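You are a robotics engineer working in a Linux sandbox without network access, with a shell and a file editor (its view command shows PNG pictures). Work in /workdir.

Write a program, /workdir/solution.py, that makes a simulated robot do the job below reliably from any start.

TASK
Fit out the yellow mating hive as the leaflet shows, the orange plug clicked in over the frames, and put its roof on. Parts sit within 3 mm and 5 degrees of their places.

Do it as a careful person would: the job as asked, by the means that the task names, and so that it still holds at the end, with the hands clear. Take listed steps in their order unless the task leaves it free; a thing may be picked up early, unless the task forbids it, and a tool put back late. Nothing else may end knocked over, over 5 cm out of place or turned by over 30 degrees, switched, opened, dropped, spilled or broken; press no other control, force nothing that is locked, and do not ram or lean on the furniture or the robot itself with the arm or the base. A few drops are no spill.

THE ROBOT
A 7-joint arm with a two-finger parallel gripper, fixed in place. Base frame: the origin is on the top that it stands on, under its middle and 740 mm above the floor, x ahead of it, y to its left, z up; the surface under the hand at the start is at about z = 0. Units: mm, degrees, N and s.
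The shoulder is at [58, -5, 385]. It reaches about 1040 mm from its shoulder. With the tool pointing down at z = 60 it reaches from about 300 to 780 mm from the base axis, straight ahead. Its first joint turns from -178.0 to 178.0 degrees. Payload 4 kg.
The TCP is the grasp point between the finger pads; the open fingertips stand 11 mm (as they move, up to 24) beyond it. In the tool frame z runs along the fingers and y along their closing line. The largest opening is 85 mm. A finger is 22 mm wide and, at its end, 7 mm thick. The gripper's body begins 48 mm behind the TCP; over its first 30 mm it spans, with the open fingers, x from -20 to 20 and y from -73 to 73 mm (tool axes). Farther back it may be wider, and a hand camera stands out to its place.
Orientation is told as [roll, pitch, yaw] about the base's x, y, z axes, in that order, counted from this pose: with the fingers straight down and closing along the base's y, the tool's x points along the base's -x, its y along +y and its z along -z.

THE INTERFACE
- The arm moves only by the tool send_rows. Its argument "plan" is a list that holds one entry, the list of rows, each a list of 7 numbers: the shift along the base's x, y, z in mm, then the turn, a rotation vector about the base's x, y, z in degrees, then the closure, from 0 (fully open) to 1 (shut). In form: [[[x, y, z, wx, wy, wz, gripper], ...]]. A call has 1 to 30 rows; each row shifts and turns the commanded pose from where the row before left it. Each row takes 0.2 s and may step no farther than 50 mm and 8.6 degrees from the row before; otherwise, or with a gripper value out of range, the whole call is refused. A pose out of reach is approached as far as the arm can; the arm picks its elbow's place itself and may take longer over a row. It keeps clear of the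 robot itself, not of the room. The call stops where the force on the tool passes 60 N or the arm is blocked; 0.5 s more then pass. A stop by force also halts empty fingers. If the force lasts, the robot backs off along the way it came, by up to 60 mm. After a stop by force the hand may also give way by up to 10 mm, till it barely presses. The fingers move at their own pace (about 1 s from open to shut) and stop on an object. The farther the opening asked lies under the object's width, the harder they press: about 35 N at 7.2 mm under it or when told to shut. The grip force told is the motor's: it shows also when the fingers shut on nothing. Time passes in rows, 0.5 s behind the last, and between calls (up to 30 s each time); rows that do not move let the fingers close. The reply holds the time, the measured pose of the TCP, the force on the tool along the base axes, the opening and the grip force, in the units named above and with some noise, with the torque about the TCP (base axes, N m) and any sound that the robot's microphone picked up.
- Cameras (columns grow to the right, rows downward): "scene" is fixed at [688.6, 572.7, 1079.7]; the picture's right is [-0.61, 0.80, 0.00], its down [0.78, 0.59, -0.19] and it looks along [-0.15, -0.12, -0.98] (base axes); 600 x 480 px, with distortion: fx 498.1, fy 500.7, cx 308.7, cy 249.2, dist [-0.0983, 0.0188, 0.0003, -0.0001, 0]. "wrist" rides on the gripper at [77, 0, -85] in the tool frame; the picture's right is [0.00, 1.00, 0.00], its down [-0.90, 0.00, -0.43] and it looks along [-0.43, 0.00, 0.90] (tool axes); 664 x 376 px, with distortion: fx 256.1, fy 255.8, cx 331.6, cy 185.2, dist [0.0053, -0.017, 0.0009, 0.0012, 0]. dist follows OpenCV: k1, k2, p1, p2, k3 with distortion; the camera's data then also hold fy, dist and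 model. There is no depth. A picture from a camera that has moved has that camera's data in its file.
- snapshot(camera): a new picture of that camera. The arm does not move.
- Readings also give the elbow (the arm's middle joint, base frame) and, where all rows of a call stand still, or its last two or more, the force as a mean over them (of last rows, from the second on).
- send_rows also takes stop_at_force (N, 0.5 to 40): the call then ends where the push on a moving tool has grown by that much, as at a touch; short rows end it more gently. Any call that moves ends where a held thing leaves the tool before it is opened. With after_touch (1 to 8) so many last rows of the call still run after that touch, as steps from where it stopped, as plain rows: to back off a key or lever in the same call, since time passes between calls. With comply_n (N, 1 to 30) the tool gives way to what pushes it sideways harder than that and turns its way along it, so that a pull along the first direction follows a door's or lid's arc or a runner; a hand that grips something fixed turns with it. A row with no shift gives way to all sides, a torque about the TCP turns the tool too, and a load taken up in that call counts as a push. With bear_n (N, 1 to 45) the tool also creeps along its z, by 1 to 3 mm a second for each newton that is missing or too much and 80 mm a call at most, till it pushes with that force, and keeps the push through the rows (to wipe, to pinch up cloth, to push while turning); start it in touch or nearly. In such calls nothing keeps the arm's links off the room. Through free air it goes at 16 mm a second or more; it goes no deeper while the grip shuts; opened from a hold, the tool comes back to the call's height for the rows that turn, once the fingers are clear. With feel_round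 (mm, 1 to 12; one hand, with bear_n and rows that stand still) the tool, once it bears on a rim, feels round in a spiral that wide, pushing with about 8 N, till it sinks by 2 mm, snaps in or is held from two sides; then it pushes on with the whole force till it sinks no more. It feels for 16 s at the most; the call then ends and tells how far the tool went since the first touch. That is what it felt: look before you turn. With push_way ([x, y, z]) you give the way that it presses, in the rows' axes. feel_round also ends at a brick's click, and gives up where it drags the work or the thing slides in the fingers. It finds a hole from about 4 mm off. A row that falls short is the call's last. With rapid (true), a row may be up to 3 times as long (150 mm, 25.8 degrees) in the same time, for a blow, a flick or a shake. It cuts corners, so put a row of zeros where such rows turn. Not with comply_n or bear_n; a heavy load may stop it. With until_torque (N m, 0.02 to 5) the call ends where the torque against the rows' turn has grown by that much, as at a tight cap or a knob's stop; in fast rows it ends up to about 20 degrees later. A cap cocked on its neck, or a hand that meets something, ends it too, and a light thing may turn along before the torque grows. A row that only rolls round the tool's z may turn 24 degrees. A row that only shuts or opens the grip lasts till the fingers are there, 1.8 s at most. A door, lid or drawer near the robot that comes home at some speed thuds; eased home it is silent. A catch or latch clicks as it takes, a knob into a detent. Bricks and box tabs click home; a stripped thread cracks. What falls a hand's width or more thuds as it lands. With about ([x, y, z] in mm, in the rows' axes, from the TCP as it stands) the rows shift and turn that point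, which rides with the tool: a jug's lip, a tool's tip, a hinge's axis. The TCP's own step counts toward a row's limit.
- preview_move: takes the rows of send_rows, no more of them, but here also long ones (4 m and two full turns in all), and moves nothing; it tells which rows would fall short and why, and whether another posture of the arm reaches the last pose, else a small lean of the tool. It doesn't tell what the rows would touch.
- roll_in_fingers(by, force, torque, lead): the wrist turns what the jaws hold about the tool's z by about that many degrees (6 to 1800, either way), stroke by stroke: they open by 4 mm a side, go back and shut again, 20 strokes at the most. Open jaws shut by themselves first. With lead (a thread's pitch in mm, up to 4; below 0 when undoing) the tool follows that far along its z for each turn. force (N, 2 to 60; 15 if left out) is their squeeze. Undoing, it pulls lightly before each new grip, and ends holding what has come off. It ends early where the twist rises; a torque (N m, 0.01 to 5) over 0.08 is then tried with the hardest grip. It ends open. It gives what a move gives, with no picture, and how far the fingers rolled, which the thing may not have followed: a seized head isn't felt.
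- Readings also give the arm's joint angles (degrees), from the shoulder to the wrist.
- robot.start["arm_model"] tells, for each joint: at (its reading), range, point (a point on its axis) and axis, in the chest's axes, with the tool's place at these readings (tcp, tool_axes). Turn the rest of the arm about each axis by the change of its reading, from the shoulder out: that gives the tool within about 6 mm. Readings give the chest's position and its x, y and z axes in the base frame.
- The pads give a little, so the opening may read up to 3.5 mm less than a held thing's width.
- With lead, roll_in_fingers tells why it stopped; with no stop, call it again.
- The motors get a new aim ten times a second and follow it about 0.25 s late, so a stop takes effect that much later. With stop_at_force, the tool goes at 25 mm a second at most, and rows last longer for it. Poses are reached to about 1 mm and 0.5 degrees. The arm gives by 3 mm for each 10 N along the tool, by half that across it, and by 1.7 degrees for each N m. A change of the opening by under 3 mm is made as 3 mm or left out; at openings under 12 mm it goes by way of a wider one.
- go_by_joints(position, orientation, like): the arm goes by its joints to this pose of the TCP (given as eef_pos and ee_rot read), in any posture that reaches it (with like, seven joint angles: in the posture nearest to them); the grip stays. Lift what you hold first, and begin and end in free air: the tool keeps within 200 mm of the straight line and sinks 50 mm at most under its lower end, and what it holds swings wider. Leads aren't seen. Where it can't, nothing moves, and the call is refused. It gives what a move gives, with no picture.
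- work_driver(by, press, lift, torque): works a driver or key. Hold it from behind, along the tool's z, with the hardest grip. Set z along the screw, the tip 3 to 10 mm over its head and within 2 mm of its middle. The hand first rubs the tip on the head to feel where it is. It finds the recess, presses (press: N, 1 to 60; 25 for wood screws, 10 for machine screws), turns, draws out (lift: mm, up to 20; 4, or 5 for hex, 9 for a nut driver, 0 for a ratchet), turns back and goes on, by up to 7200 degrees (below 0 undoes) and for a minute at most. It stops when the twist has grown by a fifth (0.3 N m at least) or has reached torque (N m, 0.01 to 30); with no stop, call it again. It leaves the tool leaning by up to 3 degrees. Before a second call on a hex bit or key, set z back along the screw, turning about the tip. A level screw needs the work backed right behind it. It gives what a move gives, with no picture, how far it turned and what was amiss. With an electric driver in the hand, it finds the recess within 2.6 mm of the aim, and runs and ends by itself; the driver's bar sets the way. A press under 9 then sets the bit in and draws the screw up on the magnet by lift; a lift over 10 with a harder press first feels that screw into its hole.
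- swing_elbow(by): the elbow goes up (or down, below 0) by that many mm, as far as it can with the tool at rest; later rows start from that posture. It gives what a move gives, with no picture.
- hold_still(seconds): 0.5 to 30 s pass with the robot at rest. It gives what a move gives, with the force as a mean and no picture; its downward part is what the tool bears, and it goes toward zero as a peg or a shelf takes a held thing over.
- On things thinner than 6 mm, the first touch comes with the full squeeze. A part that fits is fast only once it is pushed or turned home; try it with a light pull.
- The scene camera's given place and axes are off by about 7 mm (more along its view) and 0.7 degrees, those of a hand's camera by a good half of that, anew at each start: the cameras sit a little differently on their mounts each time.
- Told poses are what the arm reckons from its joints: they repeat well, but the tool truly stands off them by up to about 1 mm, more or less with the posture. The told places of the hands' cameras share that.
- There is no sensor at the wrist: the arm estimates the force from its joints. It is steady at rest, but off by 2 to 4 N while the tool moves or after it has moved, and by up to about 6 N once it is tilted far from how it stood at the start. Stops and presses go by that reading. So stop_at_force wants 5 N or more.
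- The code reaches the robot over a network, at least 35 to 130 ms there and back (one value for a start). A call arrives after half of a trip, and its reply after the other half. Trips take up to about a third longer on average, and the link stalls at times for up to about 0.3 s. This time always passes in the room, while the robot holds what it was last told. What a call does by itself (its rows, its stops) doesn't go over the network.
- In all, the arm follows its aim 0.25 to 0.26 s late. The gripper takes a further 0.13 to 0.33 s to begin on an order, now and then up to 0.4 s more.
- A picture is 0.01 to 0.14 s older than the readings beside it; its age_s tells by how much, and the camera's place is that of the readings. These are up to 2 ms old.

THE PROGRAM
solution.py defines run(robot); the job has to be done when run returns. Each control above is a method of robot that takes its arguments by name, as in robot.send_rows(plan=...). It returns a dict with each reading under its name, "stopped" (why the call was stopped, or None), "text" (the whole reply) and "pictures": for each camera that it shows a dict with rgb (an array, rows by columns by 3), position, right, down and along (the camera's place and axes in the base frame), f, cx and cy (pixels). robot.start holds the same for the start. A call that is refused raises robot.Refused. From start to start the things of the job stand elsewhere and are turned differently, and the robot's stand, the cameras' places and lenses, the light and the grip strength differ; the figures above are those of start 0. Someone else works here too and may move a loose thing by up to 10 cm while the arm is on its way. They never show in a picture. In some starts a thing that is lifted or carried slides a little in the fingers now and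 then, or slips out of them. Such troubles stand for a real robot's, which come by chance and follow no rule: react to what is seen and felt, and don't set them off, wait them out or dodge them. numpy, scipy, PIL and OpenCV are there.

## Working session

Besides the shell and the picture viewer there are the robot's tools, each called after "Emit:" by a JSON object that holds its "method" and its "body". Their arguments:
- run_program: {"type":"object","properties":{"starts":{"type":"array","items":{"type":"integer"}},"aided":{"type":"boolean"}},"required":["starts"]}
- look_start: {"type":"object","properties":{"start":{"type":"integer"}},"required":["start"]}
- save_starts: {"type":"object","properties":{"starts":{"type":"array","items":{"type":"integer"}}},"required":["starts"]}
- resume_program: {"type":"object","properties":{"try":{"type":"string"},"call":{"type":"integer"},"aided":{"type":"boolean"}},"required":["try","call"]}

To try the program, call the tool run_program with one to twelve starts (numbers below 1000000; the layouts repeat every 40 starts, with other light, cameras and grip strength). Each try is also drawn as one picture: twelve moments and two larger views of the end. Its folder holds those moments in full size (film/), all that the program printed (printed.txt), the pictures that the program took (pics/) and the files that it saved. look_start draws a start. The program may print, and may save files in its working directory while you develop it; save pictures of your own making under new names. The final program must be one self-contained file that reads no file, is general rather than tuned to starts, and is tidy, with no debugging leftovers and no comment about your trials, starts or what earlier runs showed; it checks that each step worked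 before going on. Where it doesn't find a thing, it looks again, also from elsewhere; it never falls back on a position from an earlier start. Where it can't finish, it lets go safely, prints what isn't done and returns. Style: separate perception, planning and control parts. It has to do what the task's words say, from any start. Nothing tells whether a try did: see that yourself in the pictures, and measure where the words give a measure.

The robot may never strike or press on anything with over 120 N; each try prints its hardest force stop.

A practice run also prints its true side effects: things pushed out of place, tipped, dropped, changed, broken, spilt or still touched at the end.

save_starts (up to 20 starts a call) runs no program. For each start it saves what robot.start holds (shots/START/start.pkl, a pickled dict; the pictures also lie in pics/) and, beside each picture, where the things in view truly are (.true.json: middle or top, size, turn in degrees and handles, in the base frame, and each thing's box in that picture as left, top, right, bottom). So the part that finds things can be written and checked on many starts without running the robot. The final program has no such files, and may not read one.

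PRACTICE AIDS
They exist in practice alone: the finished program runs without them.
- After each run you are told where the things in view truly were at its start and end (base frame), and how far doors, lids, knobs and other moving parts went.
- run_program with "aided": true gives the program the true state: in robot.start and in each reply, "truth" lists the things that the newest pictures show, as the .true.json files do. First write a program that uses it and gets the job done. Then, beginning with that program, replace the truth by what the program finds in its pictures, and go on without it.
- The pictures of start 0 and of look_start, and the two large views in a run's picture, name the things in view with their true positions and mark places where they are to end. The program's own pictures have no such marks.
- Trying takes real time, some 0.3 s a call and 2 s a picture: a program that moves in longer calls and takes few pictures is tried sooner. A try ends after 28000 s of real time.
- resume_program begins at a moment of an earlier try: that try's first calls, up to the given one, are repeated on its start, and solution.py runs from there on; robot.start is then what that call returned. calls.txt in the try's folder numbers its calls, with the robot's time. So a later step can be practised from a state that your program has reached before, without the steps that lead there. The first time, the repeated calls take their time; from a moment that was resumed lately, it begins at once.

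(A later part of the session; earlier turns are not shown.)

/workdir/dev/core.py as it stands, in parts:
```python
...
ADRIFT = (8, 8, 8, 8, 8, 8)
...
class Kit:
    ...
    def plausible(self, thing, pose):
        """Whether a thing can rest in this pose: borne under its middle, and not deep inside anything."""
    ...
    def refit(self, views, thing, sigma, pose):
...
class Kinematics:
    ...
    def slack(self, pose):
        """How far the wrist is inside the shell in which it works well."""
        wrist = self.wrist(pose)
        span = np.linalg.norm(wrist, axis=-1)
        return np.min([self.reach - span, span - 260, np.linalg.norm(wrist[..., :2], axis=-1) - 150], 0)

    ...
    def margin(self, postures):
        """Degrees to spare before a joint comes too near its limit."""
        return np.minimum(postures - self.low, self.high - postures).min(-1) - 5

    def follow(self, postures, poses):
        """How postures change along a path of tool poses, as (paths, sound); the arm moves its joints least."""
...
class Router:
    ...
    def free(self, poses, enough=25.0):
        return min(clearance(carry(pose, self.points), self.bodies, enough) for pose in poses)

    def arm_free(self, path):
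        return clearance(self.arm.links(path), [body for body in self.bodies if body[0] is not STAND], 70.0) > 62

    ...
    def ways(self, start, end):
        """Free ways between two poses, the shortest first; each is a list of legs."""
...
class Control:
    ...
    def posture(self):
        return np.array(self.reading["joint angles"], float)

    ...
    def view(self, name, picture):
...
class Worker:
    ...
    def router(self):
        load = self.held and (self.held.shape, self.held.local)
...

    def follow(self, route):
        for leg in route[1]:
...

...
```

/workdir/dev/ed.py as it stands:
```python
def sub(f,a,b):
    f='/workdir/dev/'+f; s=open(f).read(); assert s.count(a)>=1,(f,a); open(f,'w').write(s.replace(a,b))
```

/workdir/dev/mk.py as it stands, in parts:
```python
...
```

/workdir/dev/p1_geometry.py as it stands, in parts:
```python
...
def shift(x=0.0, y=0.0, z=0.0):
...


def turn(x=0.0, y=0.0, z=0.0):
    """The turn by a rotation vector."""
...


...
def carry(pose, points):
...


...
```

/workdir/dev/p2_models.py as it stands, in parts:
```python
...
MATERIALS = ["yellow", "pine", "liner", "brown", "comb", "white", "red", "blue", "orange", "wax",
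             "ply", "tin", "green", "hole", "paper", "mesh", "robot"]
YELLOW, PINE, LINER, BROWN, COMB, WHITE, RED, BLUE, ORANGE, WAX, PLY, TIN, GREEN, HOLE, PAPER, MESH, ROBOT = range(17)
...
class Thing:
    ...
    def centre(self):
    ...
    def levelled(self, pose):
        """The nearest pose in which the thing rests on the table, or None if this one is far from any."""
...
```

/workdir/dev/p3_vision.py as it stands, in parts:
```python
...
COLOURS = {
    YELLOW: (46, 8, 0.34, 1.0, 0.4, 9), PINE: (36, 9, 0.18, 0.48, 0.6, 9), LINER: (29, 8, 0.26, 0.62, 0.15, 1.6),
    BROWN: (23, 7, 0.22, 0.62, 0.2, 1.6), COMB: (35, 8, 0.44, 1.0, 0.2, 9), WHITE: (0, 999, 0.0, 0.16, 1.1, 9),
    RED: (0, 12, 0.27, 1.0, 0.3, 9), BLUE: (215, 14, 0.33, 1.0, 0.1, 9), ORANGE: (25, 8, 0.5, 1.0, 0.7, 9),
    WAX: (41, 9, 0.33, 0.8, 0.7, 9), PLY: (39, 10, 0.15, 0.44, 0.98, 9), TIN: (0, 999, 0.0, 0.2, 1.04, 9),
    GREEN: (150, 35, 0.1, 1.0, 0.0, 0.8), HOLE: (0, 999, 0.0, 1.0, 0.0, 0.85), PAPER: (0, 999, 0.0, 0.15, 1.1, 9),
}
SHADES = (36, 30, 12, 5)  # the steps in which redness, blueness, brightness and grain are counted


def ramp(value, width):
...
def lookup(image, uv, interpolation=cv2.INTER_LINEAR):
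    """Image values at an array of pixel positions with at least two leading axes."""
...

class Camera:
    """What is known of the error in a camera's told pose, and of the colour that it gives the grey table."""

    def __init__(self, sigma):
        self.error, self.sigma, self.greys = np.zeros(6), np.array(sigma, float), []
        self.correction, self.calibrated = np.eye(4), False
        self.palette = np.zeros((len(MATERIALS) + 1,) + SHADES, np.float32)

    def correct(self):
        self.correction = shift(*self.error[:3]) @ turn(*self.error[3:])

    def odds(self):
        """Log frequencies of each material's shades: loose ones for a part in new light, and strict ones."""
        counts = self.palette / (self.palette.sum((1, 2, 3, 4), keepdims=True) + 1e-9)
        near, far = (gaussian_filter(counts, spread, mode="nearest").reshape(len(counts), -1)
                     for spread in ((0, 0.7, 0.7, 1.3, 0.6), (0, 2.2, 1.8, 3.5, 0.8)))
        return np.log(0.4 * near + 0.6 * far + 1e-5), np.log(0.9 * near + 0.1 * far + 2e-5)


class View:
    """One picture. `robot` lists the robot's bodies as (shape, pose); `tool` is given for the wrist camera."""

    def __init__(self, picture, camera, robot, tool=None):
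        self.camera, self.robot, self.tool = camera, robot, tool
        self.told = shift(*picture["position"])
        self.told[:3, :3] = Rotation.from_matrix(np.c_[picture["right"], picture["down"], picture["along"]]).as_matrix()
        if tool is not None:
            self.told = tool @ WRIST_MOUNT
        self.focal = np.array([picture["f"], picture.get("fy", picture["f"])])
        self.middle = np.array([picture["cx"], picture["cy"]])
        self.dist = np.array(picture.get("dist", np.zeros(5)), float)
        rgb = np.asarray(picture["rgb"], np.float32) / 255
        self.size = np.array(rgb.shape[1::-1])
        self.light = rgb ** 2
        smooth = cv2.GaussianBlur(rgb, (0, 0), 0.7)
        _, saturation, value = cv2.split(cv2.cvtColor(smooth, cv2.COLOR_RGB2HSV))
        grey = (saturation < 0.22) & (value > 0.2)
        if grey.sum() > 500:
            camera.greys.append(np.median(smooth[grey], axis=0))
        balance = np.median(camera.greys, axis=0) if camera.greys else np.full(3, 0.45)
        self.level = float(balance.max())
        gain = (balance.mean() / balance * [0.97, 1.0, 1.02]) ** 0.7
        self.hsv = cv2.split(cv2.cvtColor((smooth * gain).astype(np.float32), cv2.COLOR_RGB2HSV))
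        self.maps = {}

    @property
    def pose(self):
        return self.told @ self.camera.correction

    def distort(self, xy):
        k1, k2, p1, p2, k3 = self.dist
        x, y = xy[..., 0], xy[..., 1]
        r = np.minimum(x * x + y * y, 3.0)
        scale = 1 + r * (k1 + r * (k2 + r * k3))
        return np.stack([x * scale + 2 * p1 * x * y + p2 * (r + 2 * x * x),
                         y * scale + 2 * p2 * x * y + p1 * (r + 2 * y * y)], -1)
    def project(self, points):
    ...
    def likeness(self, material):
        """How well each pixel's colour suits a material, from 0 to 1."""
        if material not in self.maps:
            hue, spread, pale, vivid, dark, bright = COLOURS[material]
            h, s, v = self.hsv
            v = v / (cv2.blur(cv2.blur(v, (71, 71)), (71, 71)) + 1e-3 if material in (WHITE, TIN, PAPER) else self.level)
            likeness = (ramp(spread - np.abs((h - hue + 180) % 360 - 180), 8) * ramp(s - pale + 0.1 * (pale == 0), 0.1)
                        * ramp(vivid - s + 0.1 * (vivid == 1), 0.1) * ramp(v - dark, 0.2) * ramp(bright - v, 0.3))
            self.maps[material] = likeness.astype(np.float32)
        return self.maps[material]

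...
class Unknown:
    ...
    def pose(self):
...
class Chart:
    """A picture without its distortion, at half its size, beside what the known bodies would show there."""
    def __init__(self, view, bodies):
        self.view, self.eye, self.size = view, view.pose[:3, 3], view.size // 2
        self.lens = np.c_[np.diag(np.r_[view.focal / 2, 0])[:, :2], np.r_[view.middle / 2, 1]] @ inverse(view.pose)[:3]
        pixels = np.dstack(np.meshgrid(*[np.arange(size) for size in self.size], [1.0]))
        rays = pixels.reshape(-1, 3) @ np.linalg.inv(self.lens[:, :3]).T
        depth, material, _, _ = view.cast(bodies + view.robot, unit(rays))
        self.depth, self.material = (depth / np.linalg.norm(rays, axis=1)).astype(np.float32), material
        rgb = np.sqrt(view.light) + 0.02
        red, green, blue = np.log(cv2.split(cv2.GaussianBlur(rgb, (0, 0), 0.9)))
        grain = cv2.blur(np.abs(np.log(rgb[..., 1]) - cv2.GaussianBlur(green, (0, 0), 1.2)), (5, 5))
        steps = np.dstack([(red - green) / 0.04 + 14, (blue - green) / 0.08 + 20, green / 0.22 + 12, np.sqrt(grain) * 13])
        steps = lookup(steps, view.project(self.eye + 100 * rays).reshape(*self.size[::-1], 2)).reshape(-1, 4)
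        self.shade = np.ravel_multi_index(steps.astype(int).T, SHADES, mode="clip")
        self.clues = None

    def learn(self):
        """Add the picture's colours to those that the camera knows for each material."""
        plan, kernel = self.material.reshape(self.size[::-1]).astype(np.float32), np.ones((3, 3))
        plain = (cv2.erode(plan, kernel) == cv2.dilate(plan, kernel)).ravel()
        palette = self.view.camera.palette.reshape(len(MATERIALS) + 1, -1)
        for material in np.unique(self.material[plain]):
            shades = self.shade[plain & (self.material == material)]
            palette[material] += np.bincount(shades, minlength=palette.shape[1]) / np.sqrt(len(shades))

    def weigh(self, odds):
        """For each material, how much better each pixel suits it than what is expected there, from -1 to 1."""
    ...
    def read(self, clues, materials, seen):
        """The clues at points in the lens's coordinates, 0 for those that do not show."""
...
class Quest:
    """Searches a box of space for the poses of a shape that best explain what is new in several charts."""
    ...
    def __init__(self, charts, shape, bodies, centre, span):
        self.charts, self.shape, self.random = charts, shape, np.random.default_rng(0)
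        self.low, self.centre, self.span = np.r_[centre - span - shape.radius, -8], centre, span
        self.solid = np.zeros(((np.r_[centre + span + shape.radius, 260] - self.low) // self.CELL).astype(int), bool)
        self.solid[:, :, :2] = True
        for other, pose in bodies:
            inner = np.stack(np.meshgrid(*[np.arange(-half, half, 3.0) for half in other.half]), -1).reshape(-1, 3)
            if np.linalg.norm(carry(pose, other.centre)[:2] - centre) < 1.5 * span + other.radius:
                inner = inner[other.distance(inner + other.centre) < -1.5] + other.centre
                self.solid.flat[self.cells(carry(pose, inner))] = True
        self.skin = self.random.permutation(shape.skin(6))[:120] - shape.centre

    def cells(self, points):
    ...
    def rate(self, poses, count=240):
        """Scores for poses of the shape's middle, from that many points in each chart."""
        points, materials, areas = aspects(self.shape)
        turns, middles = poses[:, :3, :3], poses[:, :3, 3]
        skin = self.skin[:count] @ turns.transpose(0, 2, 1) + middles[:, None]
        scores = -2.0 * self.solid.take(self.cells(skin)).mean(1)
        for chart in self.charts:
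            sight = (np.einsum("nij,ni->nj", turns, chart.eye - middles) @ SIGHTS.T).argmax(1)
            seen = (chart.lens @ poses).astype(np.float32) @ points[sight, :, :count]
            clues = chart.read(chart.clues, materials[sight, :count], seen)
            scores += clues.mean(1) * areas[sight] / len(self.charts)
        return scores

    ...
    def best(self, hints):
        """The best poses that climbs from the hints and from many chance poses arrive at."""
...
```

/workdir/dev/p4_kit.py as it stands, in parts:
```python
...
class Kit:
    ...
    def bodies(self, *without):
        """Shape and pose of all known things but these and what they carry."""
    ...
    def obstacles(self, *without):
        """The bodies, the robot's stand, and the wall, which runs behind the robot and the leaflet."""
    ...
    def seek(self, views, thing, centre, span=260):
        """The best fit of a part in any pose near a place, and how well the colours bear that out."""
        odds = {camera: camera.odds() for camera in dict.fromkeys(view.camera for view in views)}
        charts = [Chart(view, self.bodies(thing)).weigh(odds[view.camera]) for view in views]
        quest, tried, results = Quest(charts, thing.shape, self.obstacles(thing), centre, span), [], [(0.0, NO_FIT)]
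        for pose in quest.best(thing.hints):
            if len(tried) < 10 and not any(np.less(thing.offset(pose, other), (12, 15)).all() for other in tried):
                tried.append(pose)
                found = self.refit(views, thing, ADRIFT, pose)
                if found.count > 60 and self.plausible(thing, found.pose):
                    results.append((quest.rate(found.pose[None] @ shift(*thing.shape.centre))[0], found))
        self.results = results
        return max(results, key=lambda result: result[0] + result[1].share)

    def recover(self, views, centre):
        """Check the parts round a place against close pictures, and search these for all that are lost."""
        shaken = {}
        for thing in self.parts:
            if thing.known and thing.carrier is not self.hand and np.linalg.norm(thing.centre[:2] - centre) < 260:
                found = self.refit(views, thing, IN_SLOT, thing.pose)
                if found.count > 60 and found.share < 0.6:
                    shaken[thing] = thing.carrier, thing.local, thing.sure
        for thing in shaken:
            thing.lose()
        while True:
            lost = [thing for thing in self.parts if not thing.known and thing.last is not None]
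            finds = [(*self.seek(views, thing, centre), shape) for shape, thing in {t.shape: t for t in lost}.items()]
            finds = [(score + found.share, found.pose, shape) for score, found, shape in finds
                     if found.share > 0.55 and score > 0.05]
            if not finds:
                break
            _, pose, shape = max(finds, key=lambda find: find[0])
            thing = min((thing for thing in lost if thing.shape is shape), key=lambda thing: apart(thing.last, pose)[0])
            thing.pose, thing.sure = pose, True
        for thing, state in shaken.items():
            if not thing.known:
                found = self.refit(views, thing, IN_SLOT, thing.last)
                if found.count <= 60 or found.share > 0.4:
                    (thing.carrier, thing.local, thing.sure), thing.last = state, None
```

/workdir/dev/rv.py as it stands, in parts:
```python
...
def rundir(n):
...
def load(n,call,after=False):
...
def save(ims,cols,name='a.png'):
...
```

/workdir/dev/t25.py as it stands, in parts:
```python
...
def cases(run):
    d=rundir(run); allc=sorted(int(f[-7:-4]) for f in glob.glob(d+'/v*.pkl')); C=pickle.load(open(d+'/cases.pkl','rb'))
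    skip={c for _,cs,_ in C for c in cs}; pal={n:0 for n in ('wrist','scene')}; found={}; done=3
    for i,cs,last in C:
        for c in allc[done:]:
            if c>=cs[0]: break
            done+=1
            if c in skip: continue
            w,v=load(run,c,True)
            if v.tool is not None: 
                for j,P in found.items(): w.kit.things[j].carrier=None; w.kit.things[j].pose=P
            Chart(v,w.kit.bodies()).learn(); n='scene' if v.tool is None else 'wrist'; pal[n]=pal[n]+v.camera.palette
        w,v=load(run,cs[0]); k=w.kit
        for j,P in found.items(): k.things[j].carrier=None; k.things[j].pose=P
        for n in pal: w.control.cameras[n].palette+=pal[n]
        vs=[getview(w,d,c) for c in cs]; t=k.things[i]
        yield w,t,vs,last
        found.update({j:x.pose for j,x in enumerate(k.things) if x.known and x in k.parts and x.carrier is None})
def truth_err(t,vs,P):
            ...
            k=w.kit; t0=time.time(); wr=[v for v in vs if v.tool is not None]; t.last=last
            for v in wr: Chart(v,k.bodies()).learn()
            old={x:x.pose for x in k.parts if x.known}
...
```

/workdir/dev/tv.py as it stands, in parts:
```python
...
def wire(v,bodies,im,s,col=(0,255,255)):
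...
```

View /workdir/view/a.png

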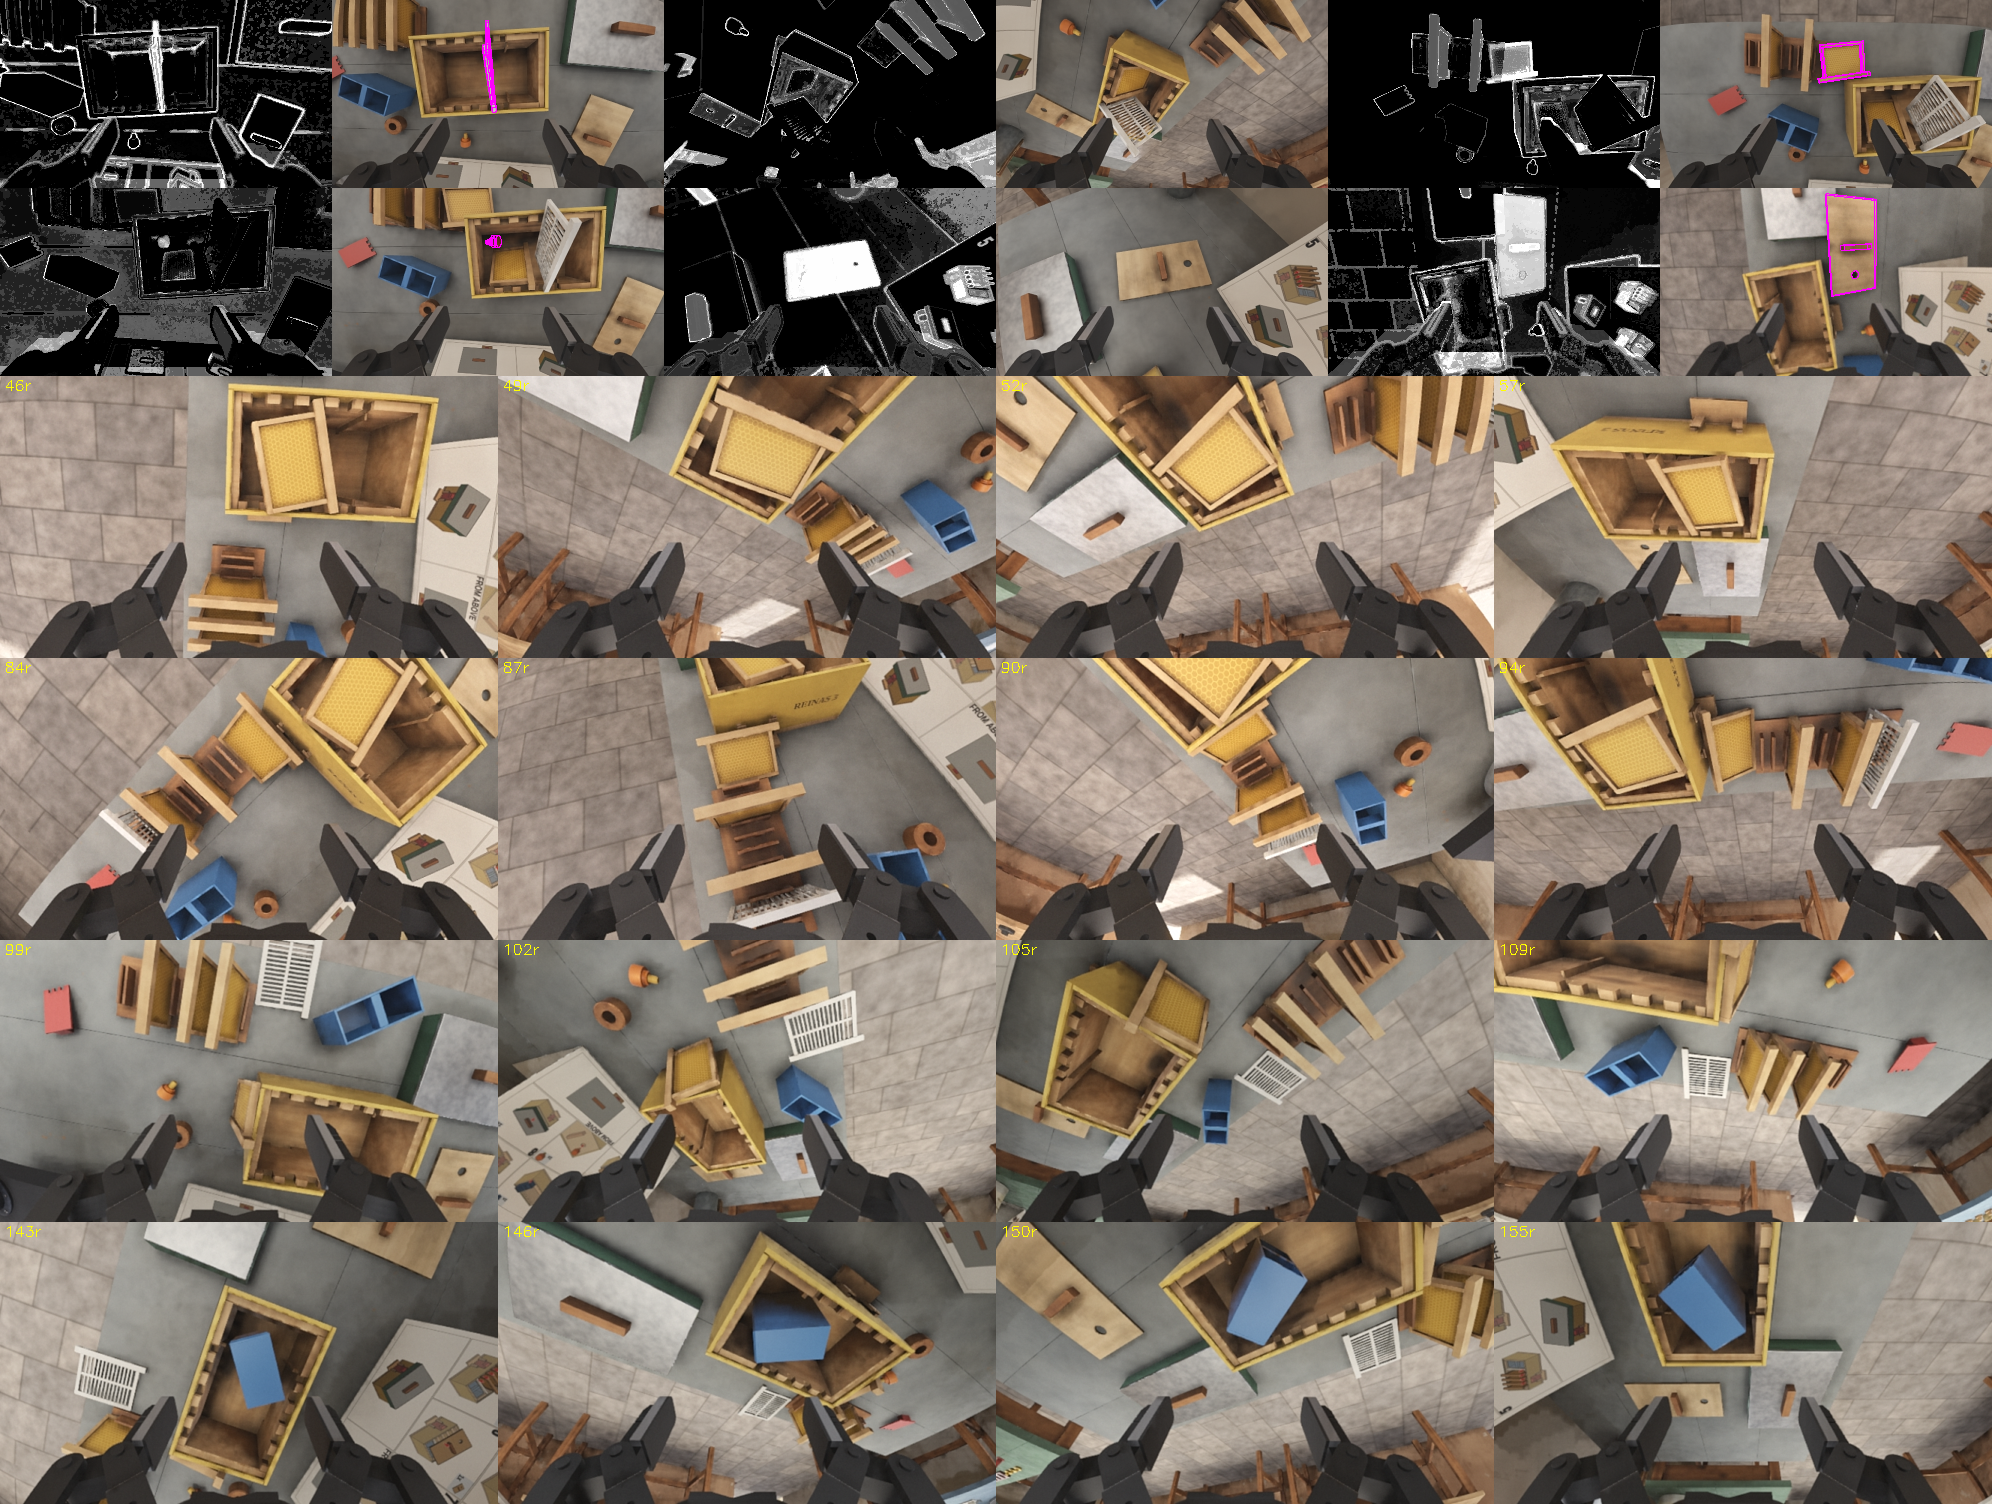

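```bash
cd /workdir/dev; python - <<'E'
from ed import sub
s=open('p3_vision.py').read()
a=s.index('        for other, pose in bodies:\n            inner'); b=s.index('        self.skin = self.random')
s=s[:a]+'''        for other, pose in bodies:
            for low, high in zip(other.low[:len(other.boxes)] + 1.8, other.high - 1.7):
                inner = np.stack(np.meshgrid(*map(np.arange, low, high, [3.0] * 3)), -1).reshape(-1, 3)
                self.solid.flat[self.cells(carry(pose, inner))] = True
'''+s[b:]
s=s.replace('''    def learn(self):
        """Add the picture's colours to those that the camera knows for each material."""''','''    def learn(self, but=()):
        """Add the picture's colours to those that the camera knows for each material."""''')
s=s.replace("for material in np.unique(self.material[plain]):","for material in np.setdiff1d(self.material[plain], but).astype(int):")
open('p3_vision.py','w').write(s)
sub('p4_kit.py','Quest(charts, thing.shape, self.obstacles(thing), centre, span)','Quest(charts, thing.shape, self.bodies(thing), centre, span)')
sub('t25.py','for v in wr: Chart(v,k.bodies()).learn()','for v in wr: Chart(v,k.bodies()).learn((LINER,YELLOW))')
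E
python mk.py exp=e5.py; export OMP_NUM_THREADS=1; V=1 python t25.py b 18.7 18.9 > /tmp/a.txt & V=1 /usr/bin/time -f %MkB python t25.py a 18.10; wait; cat /tmp/a.txt
```

```text
     frame 1 []
18.7 frame 1 3s [] LOST ['frame 1']
     frame 3 [(0.29, 0.83, 1130, 0), (0.26, 0.82, 1129, 0), (0.26, 0.83, 1130, 0), (0.19, 0.51, 1186, 3)]
18.7 frame 3 3s [('frame 3', array([-0.08, -0.32,  0.37]))] LOST []
     frame 2 [(0.21, 0.81, 1041, 1), (0.18, 0.83, 1043, 1), (0.2, 0.8, 1042, 1), (0.14, 0.53, 1018, 3)]
     frame 1 [(0.01, 0.64, 754, 3), (0.01, 0.35, 564, 21)]
18.7 gate 6s [('frame 2', array([-0.64, -0.43, -0.  ]))] LOST ['frame 1']
     excluder [(0.45, 0.91, 538, 3), (0.45, 0.9, 538, 2)]
     feeder [(0.67, 0.78, 658, 1), (0.65, 0.79, 645, 1), (0.6, 0.77, 663, 1), (0.56, 0.56, 659, 18)]
     plug [(0.08, 0.03, 146, 82), (-0.0, 0.05, 153, 95)]
     excluder [(0.48, 0.91, 538, 3), (0.48, 0.9, 538, 2), (0.45, 0.91, 538, 2), (0.45, 0.91, 538, 2)]
     plug [(0.02, 0.05, 151, 80), (0.01, 0.05, 160, 81)]
     plug [(0.04, 0.05, 183, 84), (-0.02, 0.05, 161, 82)]
18.9 excluder 13s [('excluder', array([-0.45,  0.05, -2.46])), ('feeder', array([-0.49,  0.29, -0.81]))] LOST ['plug']
     frame 3 [(0.15, 0.7, 869, 1), (0.14, 0.59, 870, 7), (0.18, 0.4, 943, 5), (0.04, 0.54, 933, 27)]
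     plug []
     frame 3 [(0.17, 0.7, 1108, 1), (0.02, 0.44, 971, 15), (0.04, 0.29, 886, 17), (0.02, 0.27, 929, 10)]
     plug []
     frame 3 [(0.14, 0.87, 762, 1), (0.09, 0.48, 893, 8), (0.1, 0.42, 937, 19), (0.05, 0.38, 1017, 26)]
     plug []
     plug []
18.9 frame 3 16s [('frame 1', array([ 0.32,  0.18, -0.48])), ('frame 2', array([-0.45, -0.03,  0.22])), ('frame 3', array([-0.78, -0.02, -0.02]))] LOST ['plug']
     feeder [(0.43, 0.75, 846, 1), (0.41, 0.75, 923, 1), (0.36, 0.4, 1143, 8), (0.36, 0.39, 827, 15)]
     roof [(0.14, 0.81, 1795, 1), (0.14, 0.81, 1794, 1), (0.06, 0.43, 1832, 30)]
     roof [(0.14, 0.81, 1796, 1), (0.14, 0.8, 1794, 1), (0.12, 0.8, 1794, 1), (0.12, 0.8, 1795, 1)]
18.9 feeder 10s [('feeder', array([ 0.29, -0.62, -0.41])), ('roof', array([-0.01,  0.88, -0.55]))] LOST []
     crown board [(0.56, 0.93, 1107, 17), (0.57, 0.93, 1107, 17), (0.57, 0.93, 1548, 1), (0.57, 0.93, 1548, 1)]
18.9 crown board 3s [('crown board', array([-0.64, -3.27, 16.41]))] LOST []bash: /usr/bin/time: No such file or directory
```

```bash
cd /workdir/dev; cat > t26.py <<'E'
from t25 import *
for run in ('18.7','18.10'):
  for n,(w,t,vs,last) in enumerate(cases(run)):
    if t.name!='frame 1': continue
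    cam=w.control.cameras['wrist']; G=np.indices(SHADES)
    for m in (COMB,YELLOW,PINE,LINER,PLY):
        p=cam.palette[m]/cam.palette[m].sum(); mu=(G*p).sum((1,2,3,4)); print(MATERIALS[m],mu.round(1),np.sqrt((G**2*p).sum((1,2,3,4))-mu**2).round(1))
    v=vs[1]; c=Chart(v,w.kit.bodies()); S=np.array(np.unravel_index(c.shade,SHADES)).reshape(4,*c.size[::-1])
    x,y={'18.7':(196,58),'18.10':(190,90)}[run]; print('fallen comb',S[:,y-8:y+8,x-8:x+8].mean((1,2)))
    break
E
python t26.py
```

```text
comb [22.8 12.6  5.3  1.9] [0.5 1.1 0.7 0.7]
yellow [19.6 11.3  8.5  1.2] [1.  0.9 1.  0.8]
pine [18.4 15.9  9.6  1.3] [1.1 0.4 1.  1.1]
liner [21.3 14.8  7.2  1.6] [1.2 0.6 1.3 0.9]
ply [17.1 16.8 10.   0.8] [0.3 0.4 0.2 0.5]
fallen comb [18.22 11.78 10.    1.51]
comb [22.  13.7  4.2  1.9] [0.6 0.8 0.7 0.7]
yellow [19.7 11.8  7.5  0.9] [0.8 1.2 0.8 0.9]
pine [18.9 15.5  8.7  1.3] [0.9 0.5 1.1 1.3]
liner [19.4 15.9  7.   2.2] [2.8 1.8 1.3 1.3]
ply [16.2 17.9  6.9  3.6] [0.8 0.7 1.2 0.6]
fallen comb [21.6   8.98  7.93  2.29]
```

```bash
cd /workdir/dev; python - <<'E'
from ed import sub
s=open('p3_vision.py').read()
a=s.index('class Camera:'); b=s.index('class View:')
s=s[:a]+'''def likeness_to(material, hue, saturation, brightness):
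    """How well colours suit a material, from 0 to 1."""
    own, spread, pale, vivid, dark, bright = COLOURS[material]
    return (ramp(spread - np.abs((hue - own + 180) % 360 - 180), 8) * ramp(saturation - pale + 0.1 * (pale == 0), 0.1)
            * ramp(vivid - saturation + 0.1 * (vivid == 1), 0.1) * ramp(brightness - dark, 0.2)
            * ramp(bright - brightness, 0.3)).astype(np.float32)


class Camera:
    """What is known of the error in a camera's told pose, and of the colours that it gives the materials."""

    def __init__(self, sigma):
        self.error, self.sigma, self.greys = np.zeros(6), np.array(sigma, float), []
        self.correction, self.calibrated = np.eye(4), False
        self.palette = np.zeros((len(MATERIALS) + 1,) + SHADES, np.float32)

    def correct(self):
        self.correction = shift(*self.error[:3]) @ turn(*self.error[3:])

    @property
    def grey(self):
        """The colour of the table."""
        return np.median(self.greys, axis=0) if self.greys else np.full(3, 0.45)

    def balanced(self, rgb):
        """Hue, saturation and brightness of an image, less the camera's cast; the table's brightness is 1."""
        gain = (self.grey.mean() / self.grey * [0.97, 1.0, 1.02]) ** 0.7
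        hue, saturation, value = cv2.split(cv2.cvtColor((rgb * gain).astype(np.float32), cv2.COLOR_RGB2HSV))
        return hue, saturation, value / np.float32(self.grey.max())

    def odds(self):
        """Log frequencies of each material's shades: loose ones for a part in new light, and strict ones."""
        counts = self.palette / (self.palette.sum((1, 2, 3, 4), keepdims=True) + 1e-9)
        near, far = (gaussian_filter(counts, spread, mode="nearest").reshape(len(counts), -1)
                     for spread in ((0, 0.7, 0.7, 1.3, 0.6), (0, 1.8, 1.5, 3.5, 0.8)))
        red, blue, green, _ = ((np.indices(SHADES).reshape(4, -1).T + 0.5 - SHADE_ZERO) * SHADE_STEP).T
        colours = self.balanced(np.maximum(np.exp(np.dstack([red + green, green, blue + green])) - 0.02, 0))
        loose = 0.3 * near + 0.3 * far
        for material in set(COLOURS) - {WHITE, TIN, PAPER, HOLE}:
            likeness = likeness_to(material, *colours)[0]
            loose[material] += 0.4 * likeness / likeness.sum()
        return np.log(loose + 1e-5), np.log(0.9 * near + 0.1 * far + 2e-5)


'''+s[b:]
a=s.index('        balance = np.median(camera.greys'); b=s.index('    @property\n    def pose(self):\n        return self.told')
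s=s[:a]+'''        self.level, self.hsv, self.maps = float(camera.grey.max()), camera.balanced(smooth), {}

'''+s[b:]
a=s.index('            hue, spread, pale, vivid, dark, bright = COLOURS[material]\n            h, s, v'); b=s.index('        return self.maps[material]')
s=s[:a]+'''            hue, saturation, brightness = self.hsv
            if material in (WHITE, TIN, PAPER):
                brightness = brightness / (cv2.blur(cv2.blur(brightness, (71, 71)), (71, 71)) + 1e-3)
            self.maps[material] = likeness_to(material, hue, saturation, brightness)
'''+s[b:]
s=s.replace('''SHADES = (36, 30, 12, 5)  # the steps in which redness, blueness, brightness and grain are counted
''','''
# Shades are counted in steps of redness, blueness, brightness (as logarithms) and grain.
SHADES, SHADE_STEP, SHADE_ZERO = (36, 30, 12, 5), np.array([0.04, 0.08, 0.22, 0.077]), np.array([14, 20, 12, 0])
''')
s=s.replace('''        steps = np.dstack([(red - green) / 0.04 + 14, (blue - green) / 0.08 + 20, green / 0.22 + 12, np.sqrt(grain) * 13])
        steps = lookup(steps, view.project(self.eye + 100 * rays).reshape(*self.size[::-1], 2)).reshape(-1, 4)
''','''        traits = np.dstack([red - green, blue - green, green, np.sqrt(np.abs(grain))])
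        uv = view.project(self.eye + 100 * rays).reshape(*self.size[::-1], 2)
        steps = lookup(traits, uv).reshape(-1, 4) / SHADE_STEP + SHADE_ZERO
''')
open('p3_vision.py','w').write(s)
sub('p4_kit.py','key=lambda result: result[0] + result[1].share)','key=lambda result: (result[0] + result[1].share) * result[1].count ** 0.25)')
sub('p4_kit.py','''thing.carrier is not self.hand and np.linalg.norm(thing.centre[:2] - centre) < 260:''','''thing.levelled(thing.pose) is None and np.linalg.norm(thing.centre[:2] - centre) < 260:''')
E
python mk.py exp=e5.py; export OMP_NUM_THREADS=1; V=1 python t25.py b 18.7 18.9 > /tmp/a.txt & V=1 python t25.py a 18.10; wait; cat /tmp/a.txt
```

```text
     excluder [(0.34, 0.88, 987, 0), (0.2, 0.41, 966, 5), (0.25, 0.34, 964, 14)]
18.10 excluder 4s [('excluder', array([-0.35, -0.02, -0.05]))] LOST []
     frame 1 [(0.19, 0.7, 1077, 1), (0.18, 0.59, 1101, 5), (0.14, 0.42, 892, 6), (0.14, 0.39, 986, 6)]
18.10 frame 1 4s [('frame 1', array([0.03, 0.95, 0.72]))] LOST []
     frame 3 [(0.41, 0.81, 1002, 1), (0.41, 0.81, 1002, 1), (0.41, 0.8, 1001, 1), (0.26, 0.62, 1041, 11)]
18.10 frame 3 3s [('frame 3', array([-0.4 ,  0.34,  1.04]))] LOST []
18.10 plug 1s [] LOST []
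18.10 crown board 0s [] LOST []
     frame 1 [(0.15, 0.16, 1128, 31), (0.12, 0.16, 1130, 42)]
18.7 frame 1 4s [] LOST ['frame 1']
     frame 3 [(0.24, 0.83, 1130, 0), (0.22, 0.83, 1130, 0), (0.07, 0.57, 1142, 2), (0.08, 0.48, 1145, 1)]
18.7 frame 3 3s [('frame 3', array([ 0.03, -0.37,  0.24]))] LOST []
     frame 2 [(0.19, 0.82, 1039, 1), (0.19, 0.8, 1037, 1), (0.12, 0.64, 1032, 3), (0.18, 0.53, 1091, 5)]
18.7 gate 3s [('frame 2', array([-0.53, -0.57,  0.04]))] LOST []
     excluder [(0.39, 0.91, 538, 3), (0.39, 0.91, 538, 3), (0.39, 0.91, 538, 2), (0.35, 0.91, 538, 3)]
18.9 excluder 3s [('excluder', array([-0.44,  0.05, -2.48]))] LOST []
     frame 3 [(0.12, 0.87, 771, 1), (0.15, 0.7, 869, 1), (0.14, 0.55, 888, 6), (0.13, 0.55, 882, 8)]
     frame 3 [(0.16, 0.76, 797, 1), (0.15, 0.76, 797, 1), (0.05, 0.79, 729, 2), (0.14, 0.52, 826, 7)]
     frame 3 [(0.18, 0.7, 1105, 1), (0.06, 0.38, 1105, 7), (0.0, 0.41, 953, 19), (0.06, 0.34, 1054, 14)]
18.9 frame 3 9s [('frame 1', array([-0.55, -0.02,  0.33])), ('frame 2', array([-0.79, -0.02, -0.05])), ('frame 3', array([ 0.33,  0.25, -0.36]))] LOST []
18.9 feeder 0s [] LOST []
18.9 crown board 0s [] LOST []
```

```bash
cd /workdir/dev; python - <<'E'
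from ed import sub
sub('t25.py','''        for j,P in found.items(): k.things[j].carrier=None; k.things[j].pose=P
        for n in pal''','''        found.pop(i,0)
        for j,P in found.items(): k.things[j].carrier=None; k.things[j].pose=P
        old=[x.pose if x.known else None for x in k.things]
        for n in pal''')
sub('t25.py','x in k.parts and x.carrier is None}','x in k.parts and x.carrier is None and (old[j] is None or not np.allclose(old[j],x.pose))}')
E
cat > t26.py <<'E'
from t25 import *
for n,(w,t,vs,last) in enumerate(cases('18.7')):
    k=w.kit; wr=vs[1:5]
    for v in wr: Chart(v,k.bodies()).learn((LINER,YELLOW))
    od=wr[0].camera.odds(); ch=[Chart(v,k.bodies()).weigh(od) for v in wr]
    q=Quest(ch,t.shape,k.bodies(),carry(last,t.shape.centre)[:2],260); R=q.best([]); ims=[]
    for P in R[:8]:
        f=k.refit(wr,t,ADRIFT,P); print(q.rate(P[None]@shift(*t.shape.centre)),truth_err(t,vs,P),round(f.share,2),f.count,truth_err(t,vs,f.pose),k.plausible(t,f.pose))
    for c,v in zip(ch,wr):
        ims+=[np.dstack([((c.clues[m].reshape(c.size[::-1])+1)*127).astype(np.uint8)]*3) for m in (COMB,PINE)]
        ims.append(wire(v,[(t.shape,R[0])],cv2.resize(v.rgb[:,:,::-1],None,fx=.5,fy=.5,interpolation=cv2.INTER_AREA),.5,(255,0,255)))
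    save(ims,6); break
E
python t26.py
```

```text
[0.16] [-3.05 12.99 37.17] 0.3 1256.0 [-5.13 13.52 39.62] False
[0.16] [-8.49 11.59 36.46] 0.33 1284.0 [-8.81 13.53 38.53] False
[0.15] [ 6.47  5.87 11.87] 0.15 1353.0 [ 6.49  6.06 12.32] False
[0.15] [-5.29  2.88 28.32] 0.16 1128.0 [-5.2   2.72 30.07] True
[0.15] [ 1.34 -0.59 12.99] 0.2 1374.0 [ 2.59 -1.19  9.72] False
[0.15] [-5.01 11.67 26.98] 0.23 1301.0 [-4.13 12.04 25.69] False
[0.15] [ 7.93 -0.81 31.61] 0.17 1034.0 [ 6.4  -0.6  32.46] False
[0.15] [-8.46  7.38 30.62] 0.18 1110.0 [-8.24  6.69 29.53] False
```

View /workdir/view/a.png

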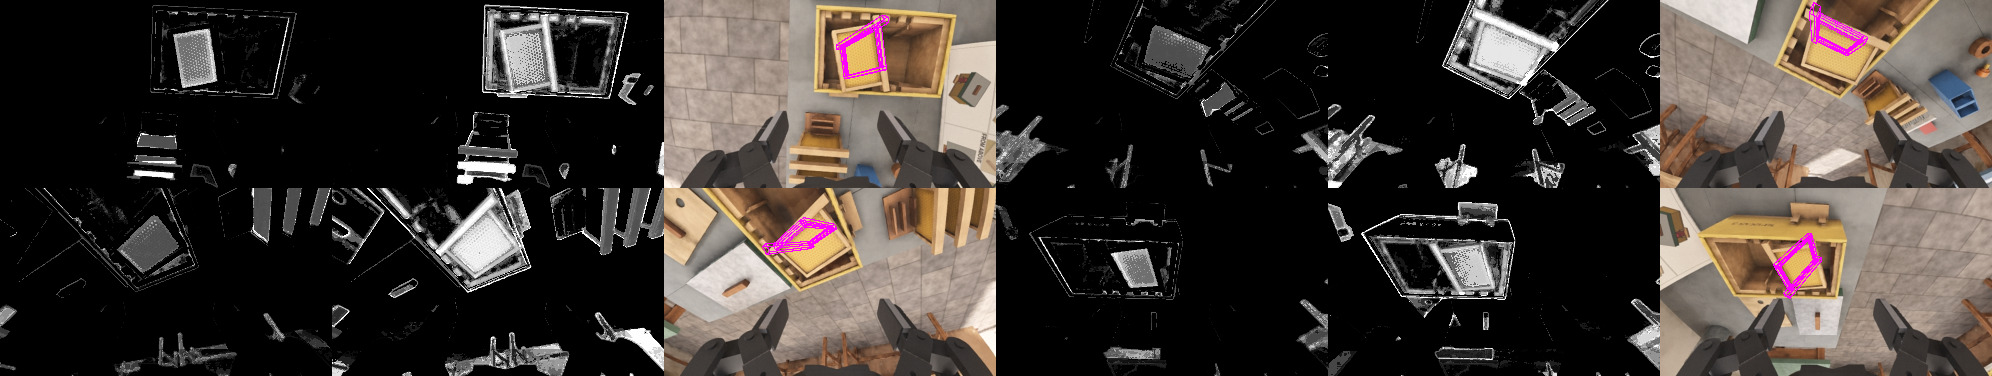

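```bash
cd /workdir/dev; python - <<'E'
from ed import sub
sub('p3_vision.py','''            scores += clues.mean(1) * areas[sight] / len(self.charts)''','''            nearness = (260 / np.maximum(seen[:, 2].mean(1), 150)) ** 2
            scores += clues.mean(1) * areas[sight] * nearness / len(self.charts)''')
E
cat > t27.py <<'E'
from t25 import *
for run,c,pts in (('18.7',46,[(390,115),(440,120)]),('18.7',49,[(360,105)]),('18.7',87,[(325,135),(325,100)]),('18.10',112,[(365,125)]),('18.10',76,[(378,185)]),('18.9',105,[(240,75)])):
    w,v=load(run,c)
    for x,y in pts: print(run,c,[round(float(a[y-3:y+3,x-3:x+3].mean()),2) for a in v.hsv],v.rgb[y,x],end=' | ')
    print()
E
python mk.py exp=e5.py; python t27.py
```

```text
18.7 46 [45.85, 0.51, 1.48] [229 184  94] | 18.7 46 [37.99, 0.29, 1.41] [227 190 143] | 
18.7 49 [46.58, 0.44, 1.43] [221 183 103] | 
18.7 87 [42.18, 0.55, 1.27] [208 165  86] | 18.7 87 [36.83, 0.32, 1.27] [202 165 121] | 
18.10 112 [42.11, 0.55, 1.46] [172 133  64] | 
18.10 76 [39.13, 0.67, 1.27] [158 115  48] | 
18.9 105 [41.54, 0.63, 1.07] [163 128  57] | 
```

```bash
cd /workdir/dev; sed -i 's/COMB: (35, 8, 0.44, 1.0, 0.2, 9)/COMB: (39, 11, 0.42, 1.0, 0.2, 9)/' p3_vision.py; python mk.py exp=e5.py; export OMP_NUM_THREADS=1; V=1 python t25.py b 18.7 18.9 > /tmp/a.txt & V=1 python t25.py a 18.10 18.11; wait; cat /tmp/a.txt
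```

```text
     excluder [(0.52, 0.88, 989, 0)]
18.10 excluder 3s [('excluder', array([-0.35, -0.03, -0.07]))] LOST []
     frame 1 [(0.16, 0.48, 1030, 3), (0.11, 0.41, 1027, 8), (0.1, 0.36, 841, 19)]
18.10 frame 1 4s [] LOST ['frame 1']
     frame 3 [(0.14, 0.81, 1002, 1), (0.05, 0.56, 972, 5)]
18.10 frame 3 3s [('frame 3', array([-0.43,  0.35,  1.15]))] LOST []
     plug [(0.2, 0.6, 205, 0), (0.19, 0.61, 205, 0), (0.19, 0.61, 201, 0)]
18.10 plug 3s [('plug', array([-0.13, -0.01, -0.09]))] LOST []
     crown board [(-0.46, 0.89, 1449, 1), (-0.46, 0.89, 1448, 1), (-0.46, 0.89, 1448, 1), (-0.47, 0.89, 1450, 1)]
18.10 crown board 2s [] LOST ['crown board']
     crown board [(0.39, 0.82, 716, 0), (0.38, 0.82, 716, 0), (0.4, 0.75, 716, 0), (0.4, 0.75, 716, 0)]
18.11 crown board 1s [('crown board', array([-0.22,  0.15,  0.3 ]))] LOST []
     frame 1 [(0.33, 0.74, 1577, 1), (0.28, 0.32, 1526, 5)]
18.7 frame 1 4s [('frame 1', array([ 0.66,  0.31, -0.64]))] LOST []
     frame 3 [(0.33, 0.83, 1130, 0), (0.31, 0.83, 1131, 0), (0.31, 0.83, 1130, 0), (0.31, 0.83, 1128, 0)]
18.7 frame 3 3s [('frame 3', array([-0.06, -0.32,  0.36]))] LOST []
     frame 2 [(0.14, 0.82, 1041, 1), (0.15, 0.8, 1041, 1), (0.02, 0.55, 1038, 4), (0.08, 0.38, 1152, 13)]
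     gate [(0.45, 0.87, 487, 1), (0.45, 0.86, 487, 1), (0.45, 0.86, 489, 1), (0.45, 0.86, 487, 1)]
     frame 2 [(0.16, 0.79, 1034, 1), (0.15, 0.8, 1034, 1), (0.08, 0.64, 1021, 3), (0.07, 0.55, 986, 3)]
18.7 gate 8s [('frame 2', array([-0.79, -0.31, -0.08])), ('gate', array([ 0.05, -0.4 , -1.17]))] LOST []
     excluder [(0.22, 0.91, 538, 2), (0.18, 0.91, 538, 3), (0.18, 0.91, 538, 2), (0.23, 0.62, 546, 5)]
18.9 excluder 3s [('excluder', array([-0.45,  0.04, -2.45]))] LOST []
     frame 3 [(0.13, 0.71, 899, 1), (0.02, 0.71, 857, 2), (0.13, 0.52, 1030, 11), (0.16, 0.49, 923, 12)]
     frame 3 [(0.18, 0.69, 1105, 1), (-0.01, 0.46, 963, 16), (0.06, 0.36, 1173, 8), (0.03, 0.33, 1074, 8)]
     frame 3 [(0.08, 0.87, 771, 1), (0.06, 0.54, 795, 21), (0.02, 0.51, 721, 2), (0.07, 0.43, 874, 12)]
18.9 frame 3 9s [('frame 1', array([ 0.35,  0.25, -0.37])), ('frame 2', array([-0.84,  0.12,  0.17])), ('frame 3', array([-0.79, -0.01, -0.02]))] LOST []
     feeder [(0.47, 0.75, 844, 1), (0.45, 0.75, 922, 1), (0.44, 0.51, 942, 6)]
18.9 feeder 4s [('feeder', array([ 0.3 , -0.67, -0.41]))] LOST []
     crown board [(0.48, 0.93, 1107, 17), (0.48, 0.93, 1107, 17), (0.48, 0.93, 1551, 1), (0.48, 0.93, 1552, 1)]
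18.9 crown board 3s [('crown board', array([-0.56, -0.49, -0.75]))] LOST []
```

```bash
cd /workdir/dev; python - <<'E'
from ed import sub
sub('p3_vision.py','np.r_[centre - span - shape.radius, -8]','np.r_[centre - span - shape.radius, -10]')
E
cat > t28.py <<'E'
from rv import *
for run,c,tgt in (('18.11',64,None),('16.31',383,None)):
    fs=[int(f[-7:-4]) for f in sorted(glob.glob(rundir(run)+'/v*.pkl'))]; c=max(f for f in fs if f<=c)
    w,v=load(run,c); k=w.kit; C=w.control; r=w.router(); print(run,c,C.posture,'margin',C.arm.margin(C.posture),'slack',C.arm.slack(C.pose),'free',r.free([C.pose]),C.pose[:3,3],C.pose[:3,2],r.arm_free(C.posture[None]))
    hub=r.hub(C.pose); print(' hub',hub[:3,3],r.free([hub]),C.arm.slack(hub),len(list(r.ways(C.pose,hub))))
    for legs in r.ways(C.pose,hub):
        paths,s=C.arm.follow(C.posture[None],sum(legs,[])); print(s,paths[0,-1],r.arm_free(paths[0]),paths.shape,len(sum(legs,[])))
        break
E
python t28.py
```

```text
18.11 64 [-23.7  60.2 -47.3  91.9  -9.   28.1  86.9] margin 48.099999999999994 slack 216.1034513514528 free 25.0 [609.8 239.9 193.6] [ 0.13  0.69 -0.71] False
 hub [600.72 239.46 356.  ] 25.0 191.1034513514528 10
[ True] [-25.61  43.57 -50.6   86.1  -12.99  45.19  77.58] False (1, 7, 7) 6
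16.31 383 [-103.9   90.7  -58.5   46.8    9.6   87.9  115.6] margin 24.099999999999994 slack 55.54121818022418 free 25.0 [ 298.  -489.8  113.8] [ 0.66  0.56 -0.5 ] False
 hub [ 290.95 -347.44  361.67] 25.0 191.55676470435208 10
[ True] [-120.9    61.45  -70.87   85.93   -2.74   77.54  100.04] False (1, 10, 7) 9
```

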